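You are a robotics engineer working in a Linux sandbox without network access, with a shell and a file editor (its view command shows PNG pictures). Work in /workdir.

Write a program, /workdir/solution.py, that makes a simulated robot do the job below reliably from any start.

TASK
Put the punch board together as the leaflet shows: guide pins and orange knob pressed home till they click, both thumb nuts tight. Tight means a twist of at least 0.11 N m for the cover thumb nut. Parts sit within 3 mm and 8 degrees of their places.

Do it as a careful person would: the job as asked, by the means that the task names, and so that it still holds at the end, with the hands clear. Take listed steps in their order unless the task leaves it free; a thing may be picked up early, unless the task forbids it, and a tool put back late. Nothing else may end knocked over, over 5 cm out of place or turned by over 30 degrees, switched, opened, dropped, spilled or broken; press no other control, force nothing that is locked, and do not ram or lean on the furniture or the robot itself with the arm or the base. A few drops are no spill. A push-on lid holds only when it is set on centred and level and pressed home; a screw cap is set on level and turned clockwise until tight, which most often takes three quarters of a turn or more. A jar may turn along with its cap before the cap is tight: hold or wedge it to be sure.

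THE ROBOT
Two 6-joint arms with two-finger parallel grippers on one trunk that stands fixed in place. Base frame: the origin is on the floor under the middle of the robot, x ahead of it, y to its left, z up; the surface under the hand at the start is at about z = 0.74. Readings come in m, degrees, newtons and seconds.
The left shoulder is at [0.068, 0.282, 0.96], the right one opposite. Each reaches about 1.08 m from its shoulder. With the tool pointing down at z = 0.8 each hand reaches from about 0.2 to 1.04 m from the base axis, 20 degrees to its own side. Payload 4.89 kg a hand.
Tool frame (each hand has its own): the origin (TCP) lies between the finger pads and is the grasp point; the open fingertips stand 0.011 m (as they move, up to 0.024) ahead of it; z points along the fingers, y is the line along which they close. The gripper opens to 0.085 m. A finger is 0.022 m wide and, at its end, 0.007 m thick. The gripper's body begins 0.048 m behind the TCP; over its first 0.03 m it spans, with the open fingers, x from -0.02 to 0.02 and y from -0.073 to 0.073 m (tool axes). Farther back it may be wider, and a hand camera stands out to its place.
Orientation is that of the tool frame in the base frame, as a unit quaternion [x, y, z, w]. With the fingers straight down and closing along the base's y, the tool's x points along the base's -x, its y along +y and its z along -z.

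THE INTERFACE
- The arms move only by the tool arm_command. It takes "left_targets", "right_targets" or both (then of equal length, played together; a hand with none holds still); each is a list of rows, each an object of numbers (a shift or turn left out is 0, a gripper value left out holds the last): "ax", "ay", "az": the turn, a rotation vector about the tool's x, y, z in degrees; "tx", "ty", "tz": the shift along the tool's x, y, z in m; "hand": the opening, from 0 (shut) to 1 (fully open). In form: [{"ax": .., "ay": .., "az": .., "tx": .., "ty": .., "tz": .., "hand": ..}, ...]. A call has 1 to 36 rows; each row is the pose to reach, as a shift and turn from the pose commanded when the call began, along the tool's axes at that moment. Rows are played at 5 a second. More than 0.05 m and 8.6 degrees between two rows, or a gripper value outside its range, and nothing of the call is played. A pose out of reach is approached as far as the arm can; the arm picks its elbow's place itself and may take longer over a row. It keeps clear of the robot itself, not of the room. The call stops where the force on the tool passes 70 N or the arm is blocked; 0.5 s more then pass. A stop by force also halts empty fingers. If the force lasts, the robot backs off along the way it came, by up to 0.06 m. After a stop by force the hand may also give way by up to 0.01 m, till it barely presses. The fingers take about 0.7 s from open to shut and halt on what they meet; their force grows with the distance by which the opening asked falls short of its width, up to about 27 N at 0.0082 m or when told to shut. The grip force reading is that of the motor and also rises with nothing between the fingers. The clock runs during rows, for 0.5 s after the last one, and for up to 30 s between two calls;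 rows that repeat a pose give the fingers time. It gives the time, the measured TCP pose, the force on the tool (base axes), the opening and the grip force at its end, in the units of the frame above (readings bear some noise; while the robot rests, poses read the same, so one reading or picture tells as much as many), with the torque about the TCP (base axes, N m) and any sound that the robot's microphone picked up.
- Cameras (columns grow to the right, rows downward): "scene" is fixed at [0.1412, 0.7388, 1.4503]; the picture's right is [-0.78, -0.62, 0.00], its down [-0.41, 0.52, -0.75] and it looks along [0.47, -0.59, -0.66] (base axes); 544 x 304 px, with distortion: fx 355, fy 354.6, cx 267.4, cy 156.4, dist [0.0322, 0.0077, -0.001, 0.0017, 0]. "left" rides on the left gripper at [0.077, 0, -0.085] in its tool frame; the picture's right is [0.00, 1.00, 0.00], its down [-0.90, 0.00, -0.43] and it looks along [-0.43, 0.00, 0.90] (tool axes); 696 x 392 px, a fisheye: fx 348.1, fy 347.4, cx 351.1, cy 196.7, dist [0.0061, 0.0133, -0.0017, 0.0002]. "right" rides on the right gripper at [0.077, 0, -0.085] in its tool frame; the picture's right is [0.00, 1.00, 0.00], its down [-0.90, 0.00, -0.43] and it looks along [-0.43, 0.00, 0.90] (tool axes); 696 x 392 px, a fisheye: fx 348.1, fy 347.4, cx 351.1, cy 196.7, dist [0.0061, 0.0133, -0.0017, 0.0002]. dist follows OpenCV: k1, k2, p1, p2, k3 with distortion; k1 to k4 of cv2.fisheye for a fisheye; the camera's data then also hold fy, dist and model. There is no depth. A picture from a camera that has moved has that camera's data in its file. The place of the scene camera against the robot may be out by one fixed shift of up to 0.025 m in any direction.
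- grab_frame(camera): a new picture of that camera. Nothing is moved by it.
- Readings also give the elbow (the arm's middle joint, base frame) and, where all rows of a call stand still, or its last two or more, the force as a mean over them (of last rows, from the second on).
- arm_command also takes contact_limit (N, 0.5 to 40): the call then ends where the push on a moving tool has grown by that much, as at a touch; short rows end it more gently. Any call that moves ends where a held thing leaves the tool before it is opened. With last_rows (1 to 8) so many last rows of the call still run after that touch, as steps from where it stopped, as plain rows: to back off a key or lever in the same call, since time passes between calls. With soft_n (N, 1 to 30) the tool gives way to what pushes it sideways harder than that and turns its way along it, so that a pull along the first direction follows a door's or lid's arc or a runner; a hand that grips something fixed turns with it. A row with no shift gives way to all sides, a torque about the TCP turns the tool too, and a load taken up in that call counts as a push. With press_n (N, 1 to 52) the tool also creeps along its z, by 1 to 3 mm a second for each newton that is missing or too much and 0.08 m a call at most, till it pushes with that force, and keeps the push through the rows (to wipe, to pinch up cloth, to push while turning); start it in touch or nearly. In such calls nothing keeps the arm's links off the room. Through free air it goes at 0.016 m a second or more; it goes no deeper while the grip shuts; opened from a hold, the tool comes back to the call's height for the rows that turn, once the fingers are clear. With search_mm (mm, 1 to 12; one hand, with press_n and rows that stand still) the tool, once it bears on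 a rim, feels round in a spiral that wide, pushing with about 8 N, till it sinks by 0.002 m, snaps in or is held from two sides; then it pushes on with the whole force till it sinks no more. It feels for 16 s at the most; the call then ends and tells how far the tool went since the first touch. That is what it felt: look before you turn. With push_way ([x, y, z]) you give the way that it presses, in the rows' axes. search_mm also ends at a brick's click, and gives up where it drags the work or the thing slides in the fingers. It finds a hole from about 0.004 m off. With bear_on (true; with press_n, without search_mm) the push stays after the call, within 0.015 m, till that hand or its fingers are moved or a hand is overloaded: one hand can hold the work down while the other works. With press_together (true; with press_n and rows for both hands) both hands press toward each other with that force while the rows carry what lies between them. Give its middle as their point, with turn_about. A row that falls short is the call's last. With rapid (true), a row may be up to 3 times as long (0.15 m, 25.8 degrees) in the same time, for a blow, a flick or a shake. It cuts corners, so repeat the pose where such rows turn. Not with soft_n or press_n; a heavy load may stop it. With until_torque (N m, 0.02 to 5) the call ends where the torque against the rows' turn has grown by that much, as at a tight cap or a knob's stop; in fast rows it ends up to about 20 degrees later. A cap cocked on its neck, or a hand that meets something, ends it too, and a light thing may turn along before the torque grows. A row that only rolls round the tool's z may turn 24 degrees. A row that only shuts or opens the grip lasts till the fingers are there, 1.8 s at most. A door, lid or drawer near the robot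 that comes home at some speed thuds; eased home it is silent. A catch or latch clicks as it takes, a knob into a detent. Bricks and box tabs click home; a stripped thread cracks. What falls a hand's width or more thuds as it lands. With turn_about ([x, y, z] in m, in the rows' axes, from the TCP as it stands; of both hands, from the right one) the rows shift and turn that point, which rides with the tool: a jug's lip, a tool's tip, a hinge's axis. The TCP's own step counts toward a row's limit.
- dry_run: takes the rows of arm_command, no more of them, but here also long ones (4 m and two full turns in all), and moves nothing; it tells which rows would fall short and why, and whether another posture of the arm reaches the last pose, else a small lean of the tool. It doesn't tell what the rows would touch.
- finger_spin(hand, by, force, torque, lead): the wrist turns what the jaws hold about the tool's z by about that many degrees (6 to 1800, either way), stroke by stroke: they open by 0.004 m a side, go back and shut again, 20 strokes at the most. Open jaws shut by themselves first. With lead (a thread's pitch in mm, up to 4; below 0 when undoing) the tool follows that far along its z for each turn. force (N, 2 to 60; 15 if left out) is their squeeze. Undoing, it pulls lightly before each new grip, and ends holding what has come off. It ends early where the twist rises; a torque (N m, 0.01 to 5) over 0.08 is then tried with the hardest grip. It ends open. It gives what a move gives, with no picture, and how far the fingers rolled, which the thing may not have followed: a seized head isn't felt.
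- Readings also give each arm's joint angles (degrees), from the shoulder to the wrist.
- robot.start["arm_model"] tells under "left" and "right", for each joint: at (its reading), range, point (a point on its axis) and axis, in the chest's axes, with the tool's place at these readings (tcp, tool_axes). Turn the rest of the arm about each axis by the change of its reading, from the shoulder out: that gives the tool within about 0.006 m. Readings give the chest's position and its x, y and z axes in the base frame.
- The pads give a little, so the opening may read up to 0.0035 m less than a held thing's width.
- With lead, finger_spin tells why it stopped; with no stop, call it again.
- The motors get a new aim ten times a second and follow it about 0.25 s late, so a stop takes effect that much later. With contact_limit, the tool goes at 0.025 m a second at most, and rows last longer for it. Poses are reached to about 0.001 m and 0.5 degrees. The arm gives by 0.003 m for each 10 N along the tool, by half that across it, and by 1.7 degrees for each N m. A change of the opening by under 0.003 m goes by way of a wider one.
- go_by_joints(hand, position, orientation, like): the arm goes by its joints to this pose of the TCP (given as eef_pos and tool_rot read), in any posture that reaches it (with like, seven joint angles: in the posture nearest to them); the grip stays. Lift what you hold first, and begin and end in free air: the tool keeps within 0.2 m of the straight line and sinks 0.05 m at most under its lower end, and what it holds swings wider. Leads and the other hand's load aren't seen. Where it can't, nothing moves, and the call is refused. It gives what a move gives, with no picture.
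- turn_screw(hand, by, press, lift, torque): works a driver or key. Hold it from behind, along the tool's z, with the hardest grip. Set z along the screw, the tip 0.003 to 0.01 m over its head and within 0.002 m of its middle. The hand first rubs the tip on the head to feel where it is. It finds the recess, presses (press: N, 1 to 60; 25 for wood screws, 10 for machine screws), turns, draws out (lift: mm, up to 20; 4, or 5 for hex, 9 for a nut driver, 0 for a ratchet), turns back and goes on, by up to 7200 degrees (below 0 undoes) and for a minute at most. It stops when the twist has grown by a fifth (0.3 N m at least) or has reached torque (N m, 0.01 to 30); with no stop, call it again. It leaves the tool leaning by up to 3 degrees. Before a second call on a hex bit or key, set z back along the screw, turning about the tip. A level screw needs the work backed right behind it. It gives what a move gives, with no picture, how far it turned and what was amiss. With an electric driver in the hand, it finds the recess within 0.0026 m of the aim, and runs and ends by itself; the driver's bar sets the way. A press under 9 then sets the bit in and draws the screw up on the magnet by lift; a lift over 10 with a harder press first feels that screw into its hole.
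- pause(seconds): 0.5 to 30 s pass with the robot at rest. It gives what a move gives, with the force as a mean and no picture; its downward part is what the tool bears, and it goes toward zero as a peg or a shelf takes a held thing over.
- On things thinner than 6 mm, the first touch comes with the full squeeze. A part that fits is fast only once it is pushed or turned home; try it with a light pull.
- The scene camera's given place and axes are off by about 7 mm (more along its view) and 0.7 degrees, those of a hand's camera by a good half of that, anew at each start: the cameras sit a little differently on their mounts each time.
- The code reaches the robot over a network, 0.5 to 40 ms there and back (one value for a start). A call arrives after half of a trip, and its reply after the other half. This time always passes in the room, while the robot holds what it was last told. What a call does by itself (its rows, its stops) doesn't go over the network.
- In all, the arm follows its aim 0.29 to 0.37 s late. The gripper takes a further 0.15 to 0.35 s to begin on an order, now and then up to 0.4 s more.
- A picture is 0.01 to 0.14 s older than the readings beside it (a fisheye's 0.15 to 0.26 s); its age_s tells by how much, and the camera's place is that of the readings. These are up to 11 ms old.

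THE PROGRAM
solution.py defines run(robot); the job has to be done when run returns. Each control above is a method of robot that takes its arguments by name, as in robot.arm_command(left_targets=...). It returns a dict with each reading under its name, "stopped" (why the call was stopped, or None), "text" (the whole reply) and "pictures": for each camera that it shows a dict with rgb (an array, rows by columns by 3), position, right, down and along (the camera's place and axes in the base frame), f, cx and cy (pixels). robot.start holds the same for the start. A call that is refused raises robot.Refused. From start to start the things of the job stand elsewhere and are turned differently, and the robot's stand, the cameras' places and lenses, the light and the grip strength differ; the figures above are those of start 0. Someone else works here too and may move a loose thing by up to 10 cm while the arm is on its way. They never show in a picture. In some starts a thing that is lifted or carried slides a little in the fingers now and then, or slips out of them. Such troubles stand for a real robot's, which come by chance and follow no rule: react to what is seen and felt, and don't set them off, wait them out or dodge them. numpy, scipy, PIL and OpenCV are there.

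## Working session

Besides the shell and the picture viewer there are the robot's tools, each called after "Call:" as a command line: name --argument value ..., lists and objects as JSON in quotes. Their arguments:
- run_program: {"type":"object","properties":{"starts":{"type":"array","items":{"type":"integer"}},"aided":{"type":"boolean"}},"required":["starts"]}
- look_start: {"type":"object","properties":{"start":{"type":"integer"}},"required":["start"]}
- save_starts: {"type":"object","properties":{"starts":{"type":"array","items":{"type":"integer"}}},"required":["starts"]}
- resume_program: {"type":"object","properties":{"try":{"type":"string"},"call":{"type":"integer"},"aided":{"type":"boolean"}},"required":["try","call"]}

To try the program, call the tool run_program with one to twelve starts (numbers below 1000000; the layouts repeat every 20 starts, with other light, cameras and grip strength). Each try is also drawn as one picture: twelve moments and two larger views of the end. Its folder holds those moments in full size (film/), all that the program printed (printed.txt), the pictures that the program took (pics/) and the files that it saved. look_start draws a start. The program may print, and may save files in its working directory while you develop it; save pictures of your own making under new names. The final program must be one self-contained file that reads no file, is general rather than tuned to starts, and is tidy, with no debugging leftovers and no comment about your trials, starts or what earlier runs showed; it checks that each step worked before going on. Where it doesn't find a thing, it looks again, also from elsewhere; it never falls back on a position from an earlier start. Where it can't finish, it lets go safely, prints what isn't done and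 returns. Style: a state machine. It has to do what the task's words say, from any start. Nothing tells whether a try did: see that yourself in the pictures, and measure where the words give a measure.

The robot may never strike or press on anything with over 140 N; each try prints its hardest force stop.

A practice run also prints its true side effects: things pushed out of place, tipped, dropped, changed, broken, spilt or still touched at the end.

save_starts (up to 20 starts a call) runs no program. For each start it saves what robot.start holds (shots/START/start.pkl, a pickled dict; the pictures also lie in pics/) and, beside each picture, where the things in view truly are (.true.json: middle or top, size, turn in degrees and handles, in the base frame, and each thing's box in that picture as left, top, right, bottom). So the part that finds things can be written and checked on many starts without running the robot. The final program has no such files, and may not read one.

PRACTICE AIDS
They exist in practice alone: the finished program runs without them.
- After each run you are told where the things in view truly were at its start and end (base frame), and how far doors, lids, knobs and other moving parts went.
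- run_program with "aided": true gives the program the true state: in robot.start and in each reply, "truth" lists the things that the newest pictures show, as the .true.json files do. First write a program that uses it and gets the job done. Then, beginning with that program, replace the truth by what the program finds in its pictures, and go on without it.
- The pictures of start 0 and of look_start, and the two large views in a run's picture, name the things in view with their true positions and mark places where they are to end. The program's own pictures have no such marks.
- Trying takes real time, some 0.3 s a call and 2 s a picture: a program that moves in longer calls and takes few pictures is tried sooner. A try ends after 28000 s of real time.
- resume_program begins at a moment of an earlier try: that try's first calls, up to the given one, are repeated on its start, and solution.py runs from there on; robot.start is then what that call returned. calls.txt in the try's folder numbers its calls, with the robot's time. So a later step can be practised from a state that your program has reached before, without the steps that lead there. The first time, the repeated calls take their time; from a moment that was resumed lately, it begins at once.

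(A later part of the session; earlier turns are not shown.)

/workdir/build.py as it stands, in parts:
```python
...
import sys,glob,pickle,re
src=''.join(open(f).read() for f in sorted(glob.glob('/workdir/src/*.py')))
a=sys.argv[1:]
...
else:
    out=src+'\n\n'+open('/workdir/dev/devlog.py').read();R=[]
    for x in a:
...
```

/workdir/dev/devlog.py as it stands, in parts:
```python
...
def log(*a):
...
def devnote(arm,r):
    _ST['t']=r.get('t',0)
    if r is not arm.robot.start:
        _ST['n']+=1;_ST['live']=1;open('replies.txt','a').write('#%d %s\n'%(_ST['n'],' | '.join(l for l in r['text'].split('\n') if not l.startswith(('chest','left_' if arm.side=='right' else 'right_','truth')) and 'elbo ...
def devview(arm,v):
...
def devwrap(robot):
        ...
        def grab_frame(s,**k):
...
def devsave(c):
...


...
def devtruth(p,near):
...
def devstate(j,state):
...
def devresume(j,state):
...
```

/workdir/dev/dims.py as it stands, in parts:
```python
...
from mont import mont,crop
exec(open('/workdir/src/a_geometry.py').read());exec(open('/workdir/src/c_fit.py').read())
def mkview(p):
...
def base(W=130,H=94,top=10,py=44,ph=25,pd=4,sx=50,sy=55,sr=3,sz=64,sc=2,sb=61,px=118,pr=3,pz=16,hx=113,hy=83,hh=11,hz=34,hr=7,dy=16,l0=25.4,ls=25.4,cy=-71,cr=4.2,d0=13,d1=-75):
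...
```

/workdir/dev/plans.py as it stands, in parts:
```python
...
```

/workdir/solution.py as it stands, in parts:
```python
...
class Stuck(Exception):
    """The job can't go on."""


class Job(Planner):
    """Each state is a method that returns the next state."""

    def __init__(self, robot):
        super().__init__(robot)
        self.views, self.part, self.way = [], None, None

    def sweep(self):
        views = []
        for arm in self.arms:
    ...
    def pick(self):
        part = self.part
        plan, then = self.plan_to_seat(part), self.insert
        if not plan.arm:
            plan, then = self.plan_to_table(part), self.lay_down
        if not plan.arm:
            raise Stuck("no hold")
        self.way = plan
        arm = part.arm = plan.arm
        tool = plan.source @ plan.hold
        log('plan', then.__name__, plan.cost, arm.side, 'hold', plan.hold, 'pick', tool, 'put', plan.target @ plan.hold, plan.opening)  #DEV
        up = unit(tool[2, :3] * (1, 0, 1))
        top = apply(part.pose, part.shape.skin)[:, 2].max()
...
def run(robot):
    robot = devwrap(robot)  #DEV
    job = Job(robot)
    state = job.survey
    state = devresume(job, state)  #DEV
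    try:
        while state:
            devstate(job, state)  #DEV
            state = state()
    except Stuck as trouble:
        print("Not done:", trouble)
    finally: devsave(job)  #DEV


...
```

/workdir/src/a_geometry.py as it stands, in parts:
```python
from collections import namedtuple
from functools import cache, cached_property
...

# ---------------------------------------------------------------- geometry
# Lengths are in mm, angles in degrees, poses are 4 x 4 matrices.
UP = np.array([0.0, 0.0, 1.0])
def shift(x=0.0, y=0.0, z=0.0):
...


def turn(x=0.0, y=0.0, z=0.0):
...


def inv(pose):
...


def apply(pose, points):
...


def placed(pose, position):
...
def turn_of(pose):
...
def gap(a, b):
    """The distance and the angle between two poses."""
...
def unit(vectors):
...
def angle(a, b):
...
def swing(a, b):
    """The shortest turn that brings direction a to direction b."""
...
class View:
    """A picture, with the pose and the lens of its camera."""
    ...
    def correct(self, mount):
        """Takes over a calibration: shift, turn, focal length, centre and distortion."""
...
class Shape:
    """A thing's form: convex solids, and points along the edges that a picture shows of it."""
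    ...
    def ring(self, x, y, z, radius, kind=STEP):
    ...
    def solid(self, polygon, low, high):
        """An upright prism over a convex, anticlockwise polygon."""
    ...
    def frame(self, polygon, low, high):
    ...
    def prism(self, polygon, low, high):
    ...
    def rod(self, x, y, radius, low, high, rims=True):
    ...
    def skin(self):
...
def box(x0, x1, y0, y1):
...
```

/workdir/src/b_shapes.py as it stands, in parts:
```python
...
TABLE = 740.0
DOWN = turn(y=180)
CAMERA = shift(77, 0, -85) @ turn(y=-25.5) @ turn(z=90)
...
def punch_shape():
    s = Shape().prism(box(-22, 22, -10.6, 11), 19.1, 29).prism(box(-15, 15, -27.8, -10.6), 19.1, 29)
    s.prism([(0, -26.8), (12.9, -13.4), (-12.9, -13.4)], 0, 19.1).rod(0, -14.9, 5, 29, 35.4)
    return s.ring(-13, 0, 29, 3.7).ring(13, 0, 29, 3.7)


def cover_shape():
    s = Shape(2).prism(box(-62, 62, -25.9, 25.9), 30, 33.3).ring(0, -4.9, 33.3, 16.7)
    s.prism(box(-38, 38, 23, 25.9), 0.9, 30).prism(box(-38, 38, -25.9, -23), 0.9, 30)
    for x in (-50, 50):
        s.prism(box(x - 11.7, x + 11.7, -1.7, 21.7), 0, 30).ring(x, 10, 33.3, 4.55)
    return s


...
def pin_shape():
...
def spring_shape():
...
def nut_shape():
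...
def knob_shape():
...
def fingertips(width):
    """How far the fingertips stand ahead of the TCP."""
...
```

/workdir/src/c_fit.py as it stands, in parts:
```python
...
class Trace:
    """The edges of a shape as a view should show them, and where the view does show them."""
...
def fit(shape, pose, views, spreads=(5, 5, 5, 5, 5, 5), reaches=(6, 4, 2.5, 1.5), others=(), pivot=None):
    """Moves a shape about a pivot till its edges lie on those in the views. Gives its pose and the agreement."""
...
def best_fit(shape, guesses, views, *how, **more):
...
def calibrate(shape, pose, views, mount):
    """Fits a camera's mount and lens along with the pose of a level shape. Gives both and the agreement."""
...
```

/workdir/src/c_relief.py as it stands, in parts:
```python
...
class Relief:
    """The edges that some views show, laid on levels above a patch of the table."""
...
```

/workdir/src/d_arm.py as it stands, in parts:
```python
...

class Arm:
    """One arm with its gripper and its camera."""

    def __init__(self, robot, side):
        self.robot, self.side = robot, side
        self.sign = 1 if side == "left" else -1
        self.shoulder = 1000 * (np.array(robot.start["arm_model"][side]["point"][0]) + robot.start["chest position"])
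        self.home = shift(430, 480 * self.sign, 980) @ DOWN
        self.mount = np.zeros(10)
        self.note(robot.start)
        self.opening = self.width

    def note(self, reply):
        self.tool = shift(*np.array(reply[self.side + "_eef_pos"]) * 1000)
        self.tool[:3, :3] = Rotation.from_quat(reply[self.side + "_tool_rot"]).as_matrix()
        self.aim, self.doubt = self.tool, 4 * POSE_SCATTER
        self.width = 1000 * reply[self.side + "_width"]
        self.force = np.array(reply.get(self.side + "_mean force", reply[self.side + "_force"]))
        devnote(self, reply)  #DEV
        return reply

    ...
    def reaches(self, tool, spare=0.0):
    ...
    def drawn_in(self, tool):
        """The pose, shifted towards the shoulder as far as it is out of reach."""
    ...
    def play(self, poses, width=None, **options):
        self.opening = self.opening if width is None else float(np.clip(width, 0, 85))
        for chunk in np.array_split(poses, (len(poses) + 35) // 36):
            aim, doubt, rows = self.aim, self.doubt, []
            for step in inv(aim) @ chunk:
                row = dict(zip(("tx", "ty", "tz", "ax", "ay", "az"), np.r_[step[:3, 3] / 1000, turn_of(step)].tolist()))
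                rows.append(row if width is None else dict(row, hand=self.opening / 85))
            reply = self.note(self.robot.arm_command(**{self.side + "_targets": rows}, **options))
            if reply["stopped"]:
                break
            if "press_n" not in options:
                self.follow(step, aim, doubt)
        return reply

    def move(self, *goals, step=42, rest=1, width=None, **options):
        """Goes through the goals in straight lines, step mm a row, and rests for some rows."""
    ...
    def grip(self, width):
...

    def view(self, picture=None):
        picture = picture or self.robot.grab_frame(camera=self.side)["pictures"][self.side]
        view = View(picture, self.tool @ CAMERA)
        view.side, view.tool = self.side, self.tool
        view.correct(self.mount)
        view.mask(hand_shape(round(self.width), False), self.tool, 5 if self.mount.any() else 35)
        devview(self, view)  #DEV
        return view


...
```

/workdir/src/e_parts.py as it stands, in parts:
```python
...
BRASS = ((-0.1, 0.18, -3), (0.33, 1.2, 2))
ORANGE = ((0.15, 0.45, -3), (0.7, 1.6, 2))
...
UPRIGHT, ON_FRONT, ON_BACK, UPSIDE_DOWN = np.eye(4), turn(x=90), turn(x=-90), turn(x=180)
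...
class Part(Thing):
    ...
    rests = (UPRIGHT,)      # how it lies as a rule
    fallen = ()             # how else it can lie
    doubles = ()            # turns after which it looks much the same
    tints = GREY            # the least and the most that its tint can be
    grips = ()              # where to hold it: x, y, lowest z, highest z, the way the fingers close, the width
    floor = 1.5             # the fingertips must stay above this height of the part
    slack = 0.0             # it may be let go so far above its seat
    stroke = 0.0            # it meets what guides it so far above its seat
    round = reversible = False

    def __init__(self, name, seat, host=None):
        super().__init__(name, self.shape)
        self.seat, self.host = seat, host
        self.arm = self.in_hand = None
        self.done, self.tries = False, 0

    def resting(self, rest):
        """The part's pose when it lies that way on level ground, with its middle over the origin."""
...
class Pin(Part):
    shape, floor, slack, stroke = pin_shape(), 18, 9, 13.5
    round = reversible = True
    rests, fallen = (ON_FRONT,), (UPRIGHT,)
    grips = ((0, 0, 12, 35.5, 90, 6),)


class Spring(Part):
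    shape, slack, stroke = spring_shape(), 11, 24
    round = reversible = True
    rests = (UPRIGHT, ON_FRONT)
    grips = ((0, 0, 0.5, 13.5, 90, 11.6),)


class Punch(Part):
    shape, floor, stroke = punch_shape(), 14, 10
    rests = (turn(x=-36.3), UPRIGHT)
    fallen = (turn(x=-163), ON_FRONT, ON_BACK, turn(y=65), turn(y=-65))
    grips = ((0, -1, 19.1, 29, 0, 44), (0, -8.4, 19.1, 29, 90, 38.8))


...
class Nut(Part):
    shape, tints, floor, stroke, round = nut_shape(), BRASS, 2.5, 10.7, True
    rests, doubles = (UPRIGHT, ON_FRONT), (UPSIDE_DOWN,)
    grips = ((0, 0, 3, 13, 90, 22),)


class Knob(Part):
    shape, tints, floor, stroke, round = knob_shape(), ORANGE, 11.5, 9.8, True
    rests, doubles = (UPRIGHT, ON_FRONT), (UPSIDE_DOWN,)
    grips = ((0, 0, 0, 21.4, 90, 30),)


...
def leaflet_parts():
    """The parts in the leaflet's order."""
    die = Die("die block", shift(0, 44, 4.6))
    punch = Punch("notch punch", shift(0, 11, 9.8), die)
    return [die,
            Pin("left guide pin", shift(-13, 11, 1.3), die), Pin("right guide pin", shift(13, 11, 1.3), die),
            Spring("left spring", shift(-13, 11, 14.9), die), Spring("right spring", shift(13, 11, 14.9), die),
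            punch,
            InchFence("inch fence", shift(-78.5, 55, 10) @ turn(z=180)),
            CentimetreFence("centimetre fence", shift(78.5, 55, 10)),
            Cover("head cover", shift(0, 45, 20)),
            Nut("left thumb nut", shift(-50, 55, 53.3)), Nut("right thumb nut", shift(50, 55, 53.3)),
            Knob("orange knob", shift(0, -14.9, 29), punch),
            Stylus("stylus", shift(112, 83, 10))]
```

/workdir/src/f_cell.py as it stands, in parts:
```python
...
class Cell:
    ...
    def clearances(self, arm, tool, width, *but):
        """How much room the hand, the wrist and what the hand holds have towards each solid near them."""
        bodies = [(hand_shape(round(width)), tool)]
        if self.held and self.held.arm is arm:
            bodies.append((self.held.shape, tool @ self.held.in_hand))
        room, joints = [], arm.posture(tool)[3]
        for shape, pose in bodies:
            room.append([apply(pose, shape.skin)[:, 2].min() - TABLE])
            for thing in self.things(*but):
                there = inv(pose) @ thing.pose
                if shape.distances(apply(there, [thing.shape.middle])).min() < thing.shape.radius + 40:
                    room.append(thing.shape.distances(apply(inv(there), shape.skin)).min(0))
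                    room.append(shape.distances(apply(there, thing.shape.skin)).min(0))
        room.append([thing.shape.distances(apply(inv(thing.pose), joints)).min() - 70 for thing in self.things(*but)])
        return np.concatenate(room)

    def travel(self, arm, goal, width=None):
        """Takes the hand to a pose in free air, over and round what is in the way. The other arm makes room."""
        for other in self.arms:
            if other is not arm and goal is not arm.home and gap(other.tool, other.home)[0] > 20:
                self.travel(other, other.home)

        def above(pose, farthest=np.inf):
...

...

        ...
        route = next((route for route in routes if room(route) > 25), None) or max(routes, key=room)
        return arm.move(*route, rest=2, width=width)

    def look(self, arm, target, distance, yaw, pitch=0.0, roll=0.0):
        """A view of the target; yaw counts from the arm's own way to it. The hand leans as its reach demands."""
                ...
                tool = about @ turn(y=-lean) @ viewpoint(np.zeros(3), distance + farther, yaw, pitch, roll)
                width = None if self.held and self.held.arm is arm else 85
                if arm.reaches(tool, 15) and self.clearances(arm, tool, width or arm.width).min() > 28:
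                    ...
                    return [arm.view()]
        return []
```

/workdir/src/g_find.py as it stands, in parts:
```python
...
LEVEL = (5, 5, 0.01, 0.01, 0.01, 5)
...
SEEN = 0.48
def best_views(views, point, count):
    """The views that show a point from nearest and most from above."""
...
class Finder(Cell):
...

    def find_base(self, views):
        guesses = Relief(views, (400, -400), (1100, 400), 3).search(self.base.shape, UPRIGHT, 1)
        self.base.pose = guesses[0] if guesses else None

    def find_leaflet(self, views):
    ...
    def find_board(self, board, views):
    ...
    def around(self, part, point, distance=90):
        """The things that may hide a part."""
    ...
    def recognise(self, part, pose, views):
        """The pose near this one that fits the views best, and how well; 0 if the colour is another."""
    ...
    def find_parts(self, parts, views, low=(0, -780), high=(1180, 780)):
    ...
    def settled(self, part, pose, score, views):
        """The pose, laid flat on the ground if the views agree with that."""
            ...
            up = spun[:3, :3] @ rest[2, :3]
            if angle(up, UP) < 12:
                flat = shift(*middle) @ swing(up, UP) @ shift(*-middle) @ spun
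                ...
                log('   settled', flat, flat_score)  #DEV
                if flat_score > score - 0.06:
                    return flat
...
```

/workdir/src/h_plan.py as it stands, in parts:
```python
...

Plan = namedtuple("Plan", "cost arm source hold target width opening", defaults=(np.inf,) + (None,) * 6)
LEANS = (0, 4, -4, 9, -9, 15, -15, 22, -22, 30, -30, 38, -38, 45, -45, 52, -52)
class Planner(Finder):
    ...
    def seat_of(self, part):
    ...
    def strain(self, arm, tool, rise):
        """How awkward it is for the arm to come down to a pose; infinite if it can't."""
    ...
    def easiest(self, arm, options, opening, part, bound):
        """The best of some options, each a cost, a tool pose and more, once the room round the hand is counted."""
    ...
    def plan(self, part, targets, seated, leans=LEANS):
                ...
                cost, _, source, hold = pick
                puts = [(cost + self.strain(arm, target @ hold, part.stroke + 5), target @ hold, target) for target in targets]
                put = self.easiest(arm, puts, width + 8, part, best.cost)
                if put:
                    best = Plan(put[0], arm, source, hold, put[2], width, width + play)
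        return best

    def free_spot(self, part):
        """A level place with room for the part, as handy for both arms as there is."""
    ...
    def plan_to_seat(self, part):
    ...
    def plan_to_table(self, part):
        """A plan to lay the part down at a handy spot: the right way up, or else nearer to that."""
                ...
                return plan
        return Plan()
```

```bash
cd /workdir && cp -r src src_v1 && python3 - <<'EOF'
import re
def sub(f,a,b,n=1):
    p='/workdir/src/'+f;s=open(p).read();assert a in s,(f,a);open(p,'w').write(s.replace(a,b) if n==0 else s.replace(a,b,n))
open('/workdir/dev/ed.py','w').write('''def sub(f,a,b):
    import glob
    p=f if '/' in f else glob.glob('/workdir/src/*'+f+'.py')[0];s=open(p).read();assert s.count(a)==1,(f,s.count(a),a);open(p,'w').write(s.replace(a,b))
''')
sub('a_geometry.py','from collections','import re\nfrom collections')
sub('b_shapes.py',""".rod(0, -14.9, 5, 29, 35.4)
    return s.ring(-13, 0, 29, 3.7)""",""".rod(0, -14.9, 5, 29, 35)
    return s.ring(0, -14.9, 35.5, 3.6).ring(-13, 0, 29, 3.7)""")
sub('b_shapes.py',"""    s = Shape(2).prism(box(-62, 62, -25.9, 25.9), 30, 33.3).ring(0, -4.9, 33.3, 16.7)
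""","""    s = Shape(2).frame(box(-62, 62, -25.9, 25.9), 30, 33.3).ring(0, -4.9, 33.3, 16.7)
    for side in (box(-62, -14, -25.9, 25.9), box(14, 62, -25.9, 25.9), box(-15, 15, -25.9, -19), box(-15, 15, 9, 25.9)):
        s.solid(side, 30, 33.3)
""")
sub('e_parts.py',"pin_shape(), 18, 9, 13.5","pin_shape(), 17, 3, 9.7\n    proud, snaps = 6.3, True")
sub('e_parts.py',"spring_shape(), 11, 24","spring_shape(), 12, 28")
sub('e_parts.py',"punch_shape(), 14, 10","punch_shape(), 14, 14")
sub('e_parts.py',"11, 1.3), die","11, 5.2), die",0)
sub('e_parts.py',"""    round = reversible = False
""","""    proud = 0.0             # it stands so far above its seat till it is pressed or turned home
    round = reversible = snaps = False
""")
sub('e_parts.py',"shape, tints, floor, stroke, round = nut_shape(), BRASS, 2.5, 10.7, True","shape, tints, floor, stroke, proud, round = nut_shape(), BRASS, 2.5, 10.3, 6.3, True")
sub('e_parts.py',"shape, tints, floor, stroke, round = knob_shape(), ORANGE, 11.5, 9.8, True","shape, tints, floor, stroke, proud = knob_shape(), ORANGE, 13, 10, 3\n    round = snaps = True")
sub('e_parts.py',"55, 53.3)","55, 53.7)",0)
sub('e_parts.py',"self.done, self.tries = False, 0","self.done = self.fast = False")
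# arm
sub('d_arm.py','''class Arm:
''','''class Dropped(Exception):
    """What the hand held has slipped out of it."""


class Arm:
''')
sub('d_arm.py',"""        self.mount = np.zeros(10)
""","""        self.mount = np.zeros(10)
        self.holding = self.clicked = False
""")
sub('d_arm.py',"""        devnote(self""","""        self.clicked |= bool(re.search("heard:.*(snap|click)", reply.get("text", "")))
        devnote(self""")
sub('d_arm.py',"""            if reply["stopped"]:
""","""            if self.holding and (self.width < 2.5 or "left the tool" in reply["text"]):
                raise Dropped
            if reply["stopped"]:
""")
sub('d_arm.py',"""    def view(self, picture=None):
        picture = picture or self.robot.grab_frame(camera=self.side)["pictures"][self.side]
        view = View(picture, self.tool @ CAMERA)
""","""    def feel(self, goal, step, force=4):
        \"\"\"Goes slowly towards the goal. Tells whether a touch stopped it.\"\"\"
        return bool(self.move(goal, step=step, contact_limit=force)["stopped"])

    def press(self, force, **options):
        \"\"\"Presses straight down and eases off again.\"\"\"
        self.move(rest=10, press_n=force, push_way=(-self.tool[2, :3]).tolist(), **options)
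        log('   pressed', force, self.tool[:3, 3], self.force, self.clicked)  #DEV
        for _ in range(4):
            if self.force[2] > 2:
                self.move(shift(z=0.5 * self.force[2] + 0.5) @ self.aim, step=4, rest=2)

    def view(self):
        view = View(self.robot.grab_frame(camera=self.side)["pictures"][self.side], self.tool @ CAMERA)
""")
sub('f_cell.py',"        return arm.move(*route, rest=2, width=width)","        arm.move(*route, step=24 if arm.holding else 42, rest=2, width=width)")
sub('f_cell.py',"width = None if self.held and self.held.arm is arm else 85","width = None if arm.holding else 85")
sub('f_cell.py',"        if self.held and self.held.arm is arm:","        if arm.holding:")
sub('f_cell.py',"""        return []
""","""        return []

    def look_over(self, target, distance, yaw=0.0, arm=None):
        \"\"\"Two views of the target, from either side.\"\"\"
        arm = arm or min(self.arms, key=lambda arm: np.linalg.norm(target - arm.shoulder))
        return [view for roll in (22, -22) for view in self.look(arm, target, distance, yaw, 0, roll)]

    def sweep(self, offset):
        \"\"\"Views of all the table within reach; each offset gives other viewpoints.\"\"\"
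        views = []
        for arm in self.arms:
            stops = [(610 - 0.4 * offset, -20), (760 - 0.4 * offset, -15), (885, 10)]
            for y in (490 + offset, 280 + offset, 80 + offset):
                for x, pitch in stops:
                    self.travel(arm, arm.drawn_in(shift(x, y * arm.sign, TABLE + 195) @ turn(y=-pitch) @ DOWN), 85)
                    views.append(arm.view())
                stops.reverse()
        return views
""")
# finder
sub('g_find.py',"""    def find_base(self, views):
        guesses = Relief(views, (400, -400), (1100, 400), 3).search(self.base.shape, UPRIGHT, 1)
        self.base.pose = guesses[0] if guesses else None
""","""    def guess_base(self, views):
        return Relief(views, (400, -400), (1100, 400), 3).search(self.base.shape, UPRIGHT, 3)

    def follow_base(self, views):
        \"\"\"Moves the base and what is built on it to where the views show it. Tells whether they do.\"\"\"
        built = [part for part in self.parts if part.done]
        hiding = [part for part in self.parts if part.pose is not None]
        views = best_views(views, self.base.middle, 6) or views
        pose, score = fit(self.base.shape, self.base.pose, views, LEVEL, others=hiding)
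        if score < 0.66:
            anew = best_fit(self.base.shape, self.guess_base(views), views, LEVEL)
            pose, score = max((pose, score), anew, key=lambda f: f[1])
        log('base', pose, score)  #DEV
        if score < SEEN:
            return False
        for part in built:
            part.pose = pose @ inv(self.base.pose) @ part.pose
        self.base.pose = pose
        return True
""")
sub('g_find.py',"if angle(up, UP) < 12:","if angle(up, UP) < (30 if isinstance(part, Spring) else 12):")
sub('g_find.py',"if flat_score > score - 0.06:","if flat_score > score - (0.15 if isinstance(part, Spring) else 0.06):")
# planner
sub('h_plan.py','"cost arm source hold target width opening", defaults=(np.inf,) + (None,) * 6)','"cost arm source hold target slack width opening", defaults=(np.inf,) + (None,) * 7)')
sub('h_plan.py',"""                puts = [(cost + self.strain(arm, target @ hold, part.stroke + 5), target @ hold, target) for target in targets]
""","""                puts = []
                for target, slack in product(targets, {0, part.slack / 2, part.slack} if seated else {0}):
                    tool = shift(z=slack) @ target @ hold
                    puts.append((cost + slack / 6 + self.strain(arm, tool, part.stroke + 5), tool, target, slack))
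""")
sub('h_plan.py',"hold, put[2], width","hold, *put[2:], width")
sub('h_plan.py',"""        return Plan()

""","""        return Plan()

    def plan_to_press(self, part, point):
        \"\"\"The arm and the tool pose that set the tip of a shut finger on a point of a part.\"\"\"
        best = Plan()
        for arm in self.arms:
            tools = [shift(*point) @ turn(z=yaw) @ turn(y=lean) @ DOWN @ shift(0, 3.5 * isinstance(part, Pin), -fingertips(0))
                     for yaw in range(0, 360, 30) for lean in (0, -5, -10, -18)]
            options = [(self.strain(arm, tool, 20) + 0.3 * (arm is not part.arm), tool) for tool in tools]
            found = self.easiest(arm, options, 0, part, best.cost)
            if found:
                best = Plan(found[0], arm, target=found[1])
        return best.arm, best.target

""")
EOF
cat > src/i_job.py <<'EOF'
# ---------------------------------------------------------------- the job, as a state machine

TWIST = 0.15
PATIENCE = {"survey": 4, "search": 8, "pick": 9, "carry": 24, "insert": 8, "push": 3, "tighten": 8}


class Stuck(Exception):
    """The job can't go on."""


class Job(Planner):
    """Each state is a method that returns the next state."""

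    def __init__(self, robot):
        super().__init__(robot)
        self.part, self.way, self.views = self.parts[0], None, []
        self.visits = Counter()
        self.spin = self.as_seen = self.last_seen = None
        self.to_seat = False

    # -------- helpers

    def over_seat(self, height):
        """The tool pose that holds the part so far above its seat."""
        return self.seat_of(self.part) @ shift(z=height) @ self.spin @ inv(self.part.in_hand)

    def height(self):
        """How far the held part is above its seat."""
        return self.part.arm.tool[2, 3] - self.over_seat(0)[2, 3]

    def see_hold(self, view, guesses):
        """Where the held part seems to be in the hand."""
        fits = [fit(self.part.shape, view.tool @ guess, [view], (1.5, 0.3, 2, 0.5, 5, 0.5), pivot=view.tool @ shift(z=15))
                for guess in guesses]
        pose, score = max(fits, key=lambda f: f[1] + 0.06 * (f is fits[0]))
        return inv(view.tool) @ pose, score

    def follow_slide(self, view):
        """Takes account of how the held part has slid in the fingers. Tells whether it has."""
        part, down = self.part, -view.tool[2, :3] * (1, 0, 1)
        guesses = [shift(*by * down) @ shift(z=15) @ turn(y=tilt) @ shift(z=-15) @ self.as_seen
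                   for by in (0, 3, 6, 10) for tilt in (0, 12, -12)]
        seen, score = self.see_hold(view, guesses)
        slide = seen @ inv(self.as_seen)
        moved = apply(seen, part.shape.middle) - apply(self.as_seen, part.shape.middle)
        slid = score > 0.35 and (np.linalg.norm(moved) > 1.2 or gap(seen, self.as_seen)[1] > 1 + 35 / part.shape.radius)
        log('slide', slid, moved, turn_of(slide), score, 'w', part.arm.width, 'expect', apply(view.tool @ part.in_hand, part.shape.middle), devtruth(part, view.tool))  #DEV
        if slid:
            part.in_hand, self.as_seen = slide @ part.in_hand, seen
        part.pose = view.tool @ part.in_hand
        return slid

    def let_go(self):
        arm = self.part.arm
        if arm.holding:
            self.part.pose = arm.tool @ self.part.in_hand
        self.held, arm.holding = None, False
        arm.grip(self.way.width + 8)

    def rise(self, arm):
        """Takes the open hand up and away from the work."""
        arm.move(arm.drawn_in(shift(z=16) @ arm.aim), step=5, rest=0)
        arm.move(arm.drawn_in(shift(z=65) @ arm.aim), step=20, rest=0)

    def on_seat(self, part, views):
        """The part's pose on or near its seat, and how well the views show it there."""
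        seat = self.seat_of(part)
        tilt = min(4, part.shape.radius / 7)
        return best_fit(part.shape, [seat, seat @ shift(z=3), seat @ shift(z=6)], views, (1.5, 1.5, 2, tilt, tilt, 2),
                        (4, 2.5, 1.5), self.around(part, seat[:3, 3]))

    # -------- states: finding

    def survey(self):
        self.views = self.sweep((0, 100, -70, 40)[self.visits["survey"] - 1])
        if self.base.pose is None:
            return self.tune_cameras
        return self.take_stock if self.follow_base(self.views) else self.survey

    def tune_cameras(self):
        guesses = self.guess_base(self.views)
        if not guesses:
            return self.survey
        self.base.pose = guesses[0]
        self.find_leaflet(self.views)
        for arm in reversed(self.arms):
            own = [view for view in self.views if view.side == arm.side]
            for stance in ((300, 0, -12), (250, 0, 0, 22), (240, -70), (270, -130),
                           (250, 0, 20), (250, 0, 0, -22), (270, 70), (240, 130)):
                own += self.look(arm, apply(self.base.pose, (0, 15, 10)), *stance)
            showing = [view for view in own if Trace(view, self.base.shape, self.base.pose).share > 0.5]
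            pose, mount, score = calibrate(self.base.shape, self.base.pose, showing, arm.mount)
            log(arm.side, len(showing), pose, mount, score)  #DEV
            if score < 0.55:
                self.base.pose = None
                return self.survey
            self.base.pose, arm.mount = pose, mount
            for view in own:
                view.correct(mount)
            self.views = [view for view in self.views if view.side != arm.side] + own
        return self.take_stock

    def take_stock(self):
        for board in self.boards:
            self.find_board(board, self.views)
        self.find_parts([part for part in self.parts if not part.done], self.views)
        missing = any(thing.pose is None for thing in (self.part, *self.boards))
        return self.survey if missing else self.locate

    def search(self):
        """Looks round the place where the part was last seen."""
        centre, yaw = placed(np.eye(4), (*self.last_seen[:2], TABLE)), 50 * self.visits["search"]
        arm = min(self.arms, key=lambda arm: np.linalg.norm(self.last_seen - arm.shoulder))
        self.part.pose, self.views = None, []
        for way in range(yaw, yaw + 360, 72):
            self.views += self.look(arm, apply(centre @ turn(z=way), (85, 0, 0)), 230, 0)
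        if np.linalg.norm(self.last_seen - self.base.middle) < 200:
            self.follow_base(self.views)
        self.find_parts([self.part], self.views, self.last_seen[:2] - 220, self.last_seen[:2] + 220)
        return self.locate

    def locate(self):
        """Measures the part's pose from near by."""
        part = self.part
        if part.pose is None:
            return self.survey
        self.last_seen = part.middle
        yaw = (0, 70, -70)[(self.visits["locate"] - 1) % 3]
        views = self.look_over(part.middle, 175 + 0.6 * part.shape.radius, yaw)
        pose, score = self.recognise(part, part.pose, views)
        if score < SEEN:
            return self.search
        part.pose = self.settled(part, pose, score, views)
        log('located', part.pose, part.middle, devtruth(part, part.pose))  #DEV
        return self.pick

    # -------- states: moving a part

    def pick(self):
        part = self.part
        plan = self.plan_to_seat(part)
        self.to_seat = plan.cost < 6
        if not self.to_seat:
            staged = self.plan_to_table(part)
            self.to_seat = plan.arm is not None and (plan.cost < staged.cost + 3 or self.visits["lay_down"] > 0)
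            plan = plan if self.to_seat else staged
        if not plan.arm:
            return self.locate
        self.way, arm, tool = plan, plan.arm, plan.source @ plan.hold
        self.spin = inv(self.seat_of(part)) @ plan.target
        part.arm, arm.clicked = arm, False
        log('plan', self.to_seat, plan.cost, arm.side, 'hold', plan.hold, 'pick', tool, 'put', plan.target @ plan.hold, plan.opening, plan.slack)  #DEV

        up = unit(tool[2, :3] * (1, 0, 1))
        clear = apply(part.pose, part.shape.skin)[:, 2].max() + 8 - apply(tool, (0, 0, 24))[2]
        self.travel(arm, arm.drawn_in(tool @ shift(*up * (clear + 26))), plan.opening)
        arm.move(arm.drawn_in(tool @ shift(*up * clear)), step=10, rest=2)
        pose, score = fit(part.shape, part.pose, [arm.view()], (1, 1, 0.3, 1, 1, 2), (4, 2), self.around(part, part.middle))
        log('hover', pose, score, gap(pose, part.pose))  #DEV
        if score < 0.3 or gap(pose, part.pose)[0] > 2:
            self.rise(arm)
            return self.locate
        if arm.feel(tool, 3) and gap(tool, arm.tool)[0] > 2.5:
            self.rise(arm)
            return self.survey if self.visits["pick"] % 2 == 0 else self.locate
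        if isinstance(part, Pin) and abs(part.pose[2, 2]) < 0.5:
            arm.feel(tool @ shift(*up * -5), 0.7, 2)
        log('down', inv(tool) @ arm.tool, arm.force)  #DEV

        arm.grip(0)
        log('gripped', arm.width, arm.force)  #DEV
        if abs(arm.width - plan.width + 0.7) > 3:
            self.let_go()
            self.rise(arm)
            return self.locate
        x, _, z = (inv(arm.tool) @ plan.source)[:3, 3]
        part.in_hand = placed(inv(plan.hold), (x, inv(plan.hold)[1, 3], z))
        self.held, arm.holding = part, True
        self.as_seen, score = self.see_hold(arm.view(), [part.in_hand])
        log('inhand', (self.as_seen - part.in_hand)[:3, 3], turn_of(self.as_seen @ inv(part.in_hand)), score)  #DEV
        arm.move(arm.aim @ shift(*up * 24), step=5, rest=0)
        for _ in range(3):
            arm.move(arm.drawn_in(shift(z=24) @ arm.aim), step=15, rest=0)
            if self.clearances(arm, arm.aim, arm.width).min() > 8:
                break
        return self.carry if self.to_seat else self.lay_down

    def lay_down(self):
        """Sets the part down where it can be taken anew."""
        part, arm = self.part, self.part.arm
        self.travel(arm, arm.drawn_in(shift(z=55) @ self.way.target @ inv(part.in_hand)))
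        self.follow_slide(arm.view())
        tool = self.way.target @ inv(part.in_hand)
        if not arm.feel(shift(z=6) @ tool, 5):
            arm.feel(shift(z=-4) @ tool, 1, 2)
        log('laid', (arm.tool - tool)[:3, 3], arm.force)  #DEV
        self.let_go()
        self.rise(arm)
        return self.locate

    def carry(self):
        """Brings the part over its seat, and looks whether the part and the base are still where they were."""
        part, arm = self.part, self.part.arm
        level = TABLE - self.seat_of(part)[2, 3]
        self.travel(arm, arm.drawn_in(self.over_seat(level + 96)))
        before = self.over_seat(0)
        arm.move(arm.drawn_in(self.over_seat(level + 76)), step=15, rest=2)
        view = arm.view()
        slid = self.follow_slide(view)
        if not self.follow_base([view]) and not self.follow_base(self.look_over(self.base.middle, 320, 0, arm)):
            return self.put_aside
        tool = self.over_seat(self.way.slack)
        askew = isinstance(part, Nut) and angle(tool[:3, 2], -UP) > 4
        if askew or not arm.reaches(tool, -25 if isinstance(part, Nut) else -3):
            return self.put_aside
        return self.carry if gap(before, self.over_seat(0))[0] > 8 else self.insert

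    def put_aside(self):
        """Chooses a place on the table for a part that can't go on its seat as it is held."""
        part, arm = self.part, self.part.arm
        spot, lying = shift(*self.free_spot(part)), placed(self.way.source, (0, 0, 0))
        targets = [spot @ turn(z=yaw) @ part.resting(lying) for yaw in range(0, 360, 30)]
        target = min(targets, key=lambda target: self.strain(arm, target @ inv(part.in_hand), 50))
        self.way = self.way._replace(target=target)
        return self.lay_down

    def insert(self):
        part, arm, slack = self.part, self.part.arm, self.way.slack
        deep_enough = max(part.proud, slack) + 1.5
        if not arm.feel(self.over_seat(part.stroke + 5), 5):
            if not arm.feel(self.over_seat(max(part.stroke - 5, slack)), 1):
                arm.feel(self.over_seat(slack or -3), 1.5)
        log('home', self.height(), (arm.tool - self.over_seat(0))[:2, 3], arm.force)  #DEV
        if self.height() > deep_enough:
            self.follow_slide(arm.view())
        if self.height() > deep_enough:
            arm.press(9 if part.snaps else 7, search_mm=4)
            log('searched', self.height(), (arm.tool - self.over_seat(0))[:2, 3], arm.force)  #DEV
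        if self.height() > deep_enough + 0.8 and not isinstance(part, Knob):
            arm.move(arm.drawn_in(shift(z=part.stroke + 8 - self.height()) @ arm.aim), step=5)
            return self.carry if self.visits["insert"] % 3 else self.put_aside
        if part.snaps:
            return self.snap
        return self.tighten if isinstance(part, Nut) else self.draw_near if isinstance(part, Cover) else self.release

    def draw_near(self):
        """Slides the base a little by the cover, if no hand could stand upright over a stud."""
        arm = self.part.arm
        tools = [self.seat_of(nut) @ shift(z=75) @ DOWN for nut in self.parts if isinstance(nut, Nut)]
        pull = max((min(((other.drawn_in(tool) - tool)[:3, 3] for other in self.arms), key=np.linalg.norm)
                    for tool in tools), key=np.linalg.norm)
        if pull.any():
            pull = unit(pull) * min(np.linalg.norm(pull) + 4, 38)
            arm.move(shift(*pull + 1.5 * unit(pull)) @ arm.aim, shift(*pull) @ arm.aim, step=2, contact_limit=20)
            for thing in (self.base, *[part for part in self.parts if part.done]):
                thing.pose = shift(*pull) @ thing.pose
        return self.release

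    def release(self):
        self.let_go()
        self.rise(self.part.arm)
        return self.check

    # -------- states: making a part fast

    def snap(self):
        """Presses the held part home, with no more force than the fingers' hold bears."""
        arm = self.part.arm
        for force in (12, 15):
            if not arm.clicked:
                arm.press(force)
                log('snap', self.height(), (arm.tool - self.over_seat(0))[:2, 3], arm.force, arm.clicked)  #DEV
        self.part.fast = arm.clicked
        return self.release

    def push(self):
        """Presses on top of a part that hasn't clicked yet."""
        part = self.part
        top = apply(part.pose, (0, 0, part.shape.skin[:, 2].max()))
        arm, tool = self.plan_to_press(part, top)
        if not arm:
            raise Stuck("there is no room to press it")
        arm.clicked = False
        self.travel(arm, arm.drawn_in(shift(z=60) @ tool), 0)
        if not arm.feel(shift(z=5) @ tool, 5):
            arm.feel(shift(z=-8) @ tool, 1, 3)
        log('touch', (arm.tool - tool)[:3, 3], arm.tool[:3, 3])  #DEV
        for force in (16, 24, 32, 40, 48):
            if not arm.clicked:
                arm.press(force)
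        part.fast = arm.clicked
        self.rise(arm)
        return self.check

    def tighten(self):
        part, arm = self.part, self.part.arm
        self.held, arm.holding, part.pose = None, False, self.seat_of(part)
        reply = arm.note(self.robot.finger_spin(hand=arm.side, by=1080, force=15, torque=TWIST, lead=0.8))
        log('spin', self.height(), (arm.tool - self.over_seat(0))[:2, 3], reply['stopped'], reply.get('fingers rolled'), reply.get('strokes'))  #DEV
        part.fast = "torque asked for" in str(reply["stopped"])
        if not part.fast:
            x, y, z = apply(part.pose, (0, 0, fingertips(22) + 4))
            upright = swing(arm.tool[:3, 2], -UP) @ arm.tool
            arm.feel(placed(upright, (x, y, max(z, arm.tool[2, 3]))), 2)
            return self.tighten
        devtight(self)  #DEV
        self.rise(arm)
        return self.check

    # -------- states: checking and ending

    def check(self):
        """Looks whether the part sits on its seat, if need be from other sides too."""
        part, views = self.part, []
        self.last_seen = part.middle
        for yaw in (0, 80):
            views += self.look_over((part.middle + apply(self.base.pose, (0, 40, 30))) / 2, 200, yaw, part.arm)
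            self.follow_base(views)
            pose, score = self.on_seat(part, views)
            distance, tilt = gap(pose, self.seat_of(part))[0], angle(pose[:3, 2], self.seat_of(part)[:3, 2])
            log('   seat', part.name, inv(self.base.pose) @ pose, score, distance, tilt, part.fast, devtruth(part, pose))  #DEV
            if score > 0.45 and distance < 2.5 + part.proud * (not part.fast) and tilt < 7:
                break
        else:
            part.fast = False
            if isinstance(part, Knob): part.pose = pose; return self.push  #DEV
            return self.locate
        part.pose = pose
        if part.snaps and not part.fast:
            return self.push
        part.done = True
        for host in (other.host for other in self.parts if other.host and other.host.done and not other.done):
            spreads = LEVEL if isinstance(host, Die) else (1, 1, 0.3, 4, 2, 1)
            host.pose, score = fit(host.shape, self.seat_of(host), views, spreads, (4, 2.5, 1.5), self.around(host, host.middle))
            log('   host', host.name, inv(self.base.pose) @ host.pose, score, devtruth(host, host.pose))  #DEV
        if isinstance(part, Knob): log('   punch', devtruth(self.parts[5], pose))  #DEV
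        return self.next_part

    def next_part(self):
        self.visits.clear()
        self.part = next((part for part in self.parts if not part.done), None)
        return self.locate if self.part else self.finish

    def recover(self):
        """The part has slipped out of the hand."""
        self.let_go()
        self.last_seen = self.part.middle
        self.rise(self.part.arm)
        return self.search

    def finish(self):
        for arm in self.arms:
            self.travel(arm, arm.home, 85)


def run(robot):
    robot = devwrap(robot)  #DEV
    job = Job(robot)
    state = job.survey
    state = devresume(job, state)  #DEV
    try:
        while state:
            devstate(job, state)  #DEV
            job.visits[state.__name__] += 1
            if job.visits[state.__name__] > PATIENCE.get(state.__name__, 30):
                raise Stuck(state.__name__)
            try:
                state = state()
            except Dropped:
                state = job.recover
    except Stuck as trouble:
        print("Not done:", job.part.name, trouble)
    finally: devsave(job)  #DEV
EOF
python3 - <<'EOF'
exec(open('/workdir/dev/ed.py').read())
sub('geometry','import namedtuple','import Counter, namedtuple')
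open('/workdir/dev/devlog.py','a').write('''
def devtight(j): pass
''')
sub('/workdir/dev/devlog.py',"and 'elbow' not in l)","and 'elbow' not in l and 'allow a turn' not in l and 'angles' not in l)")
open('/workdir/dev/x2.py','w').write('''
def devtight(j):
    arm=j.part.arm
    if j.part is j.parts[10]:
        for t in (.15,.2,.26,.35):
            r=arm.note(j.robot.finger_spin(hand=arm.side,by=60,force=15,torque=t,lead=0.1));log('XT',t,r['stopped'],r.get('fingers rolled'),r.get('strokes'),r.get('heard'))
''')
EOF
(python3 dev/plans.py 0 8 13 1 > tmp/p0 2>&1 &  python3 dev/plans.py 0 5 26 31 > tmp/p1 2>&1; wait); cat tmp/p0 tmp/p1
```

```text
8 13 block:r0/0(1.5) pin:l0/0(0.5) pin:l1/0(0.5) spring:l49/38(8.1) spring:l0/0(1.4) punch:r22/15(1.9) fence:l19/22(3.3)>[730,-333]r0/0(1.3) fence:l0/0(1.1) cover:r0/0(0.8) nut:r2/0(0.9) nut:r1/0(1.0) knob:r1/0(1.2) stylus:r0/0(0.3)
13 14 block:l7/9(1.8) pin:l4/4(0.7) pin:l9/9(0.9) spring:l4/4(1.6) spring:l9/9(1.9) punch:r21/15(1.8) fence:l4/0(1.1) fence:l22/22(4.0) cover:r15/15(1.4) nut:r16/15(1.6)>[674,23]l0/0(1.0) nut:r16/15(1.5)>[674,23]r0/0(0.7)>[674,23]r0/0(0.7)>[674,23] knob:r9/9(1.9) stylus:r9/9(0.6)
1 10 block:r39/38(5.6) pin:l0/0(0.5) pin:l0/0(0.6) spring:l4/4(1.7) spring:l0/0(1.4) punch:l22/15(2.2) fence:r1/0(1.3) fence:l11/9(2.2) cover:r1/0(0.6) nut:r2/0(0.9) nut:r2/0(0.9) knob:r1/0(1.2) stylus:r0/0(0.3)
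5 15 block:l38/38(6.8) pin:l1/0(0.5) pin:l0/0(0.5) spring:l0/0(1.4) spring:l0/0(1.4) punch:r21/15(2.1) fence:r1/0(1.1) fence:l1/0(1.3) cover:r3/0(0.8) nut:r3/0(0.9) nut:r2/0(1.1) knob:l1/0(1.1) stylus:r4/4(0.5)
26 10 block:l0/0(1.1) pin:l1/0(0.6) pin:l0/0(0.6) spring:l0/0(1.4) spring:l0/0(1.4) punch:l46/9(5.4) fence:l0/0(1.3) fence:l1/0(1.3) cover:r5/0(0.6) nut:r2/0(1.1) nut:r2/0(1.0) knob:r2/0(1.2) stylus:r0/0(0.3)
31 11 block:l0/0(1.1) pin:l1/0(0.5) pin:l1/0(0.6) spring:l0/0(1.6) spring:l0/0(1.4) punch:r21/15(1.9) fence:l9/9(2.4) fence:l1/0(1.4) cover:l3/0(0.5) nut:r2/0(0.9) nut:r1/0(0.9) knob:r1/0(1.1) stylus:r0/0(0.3)
```

```bash
cd /workdir && python3 build.py dev/x2.py && (python3 -m pyflakes solution.py 2>&1 | head)
```

```text
python3.13: No module named pyflakes
```

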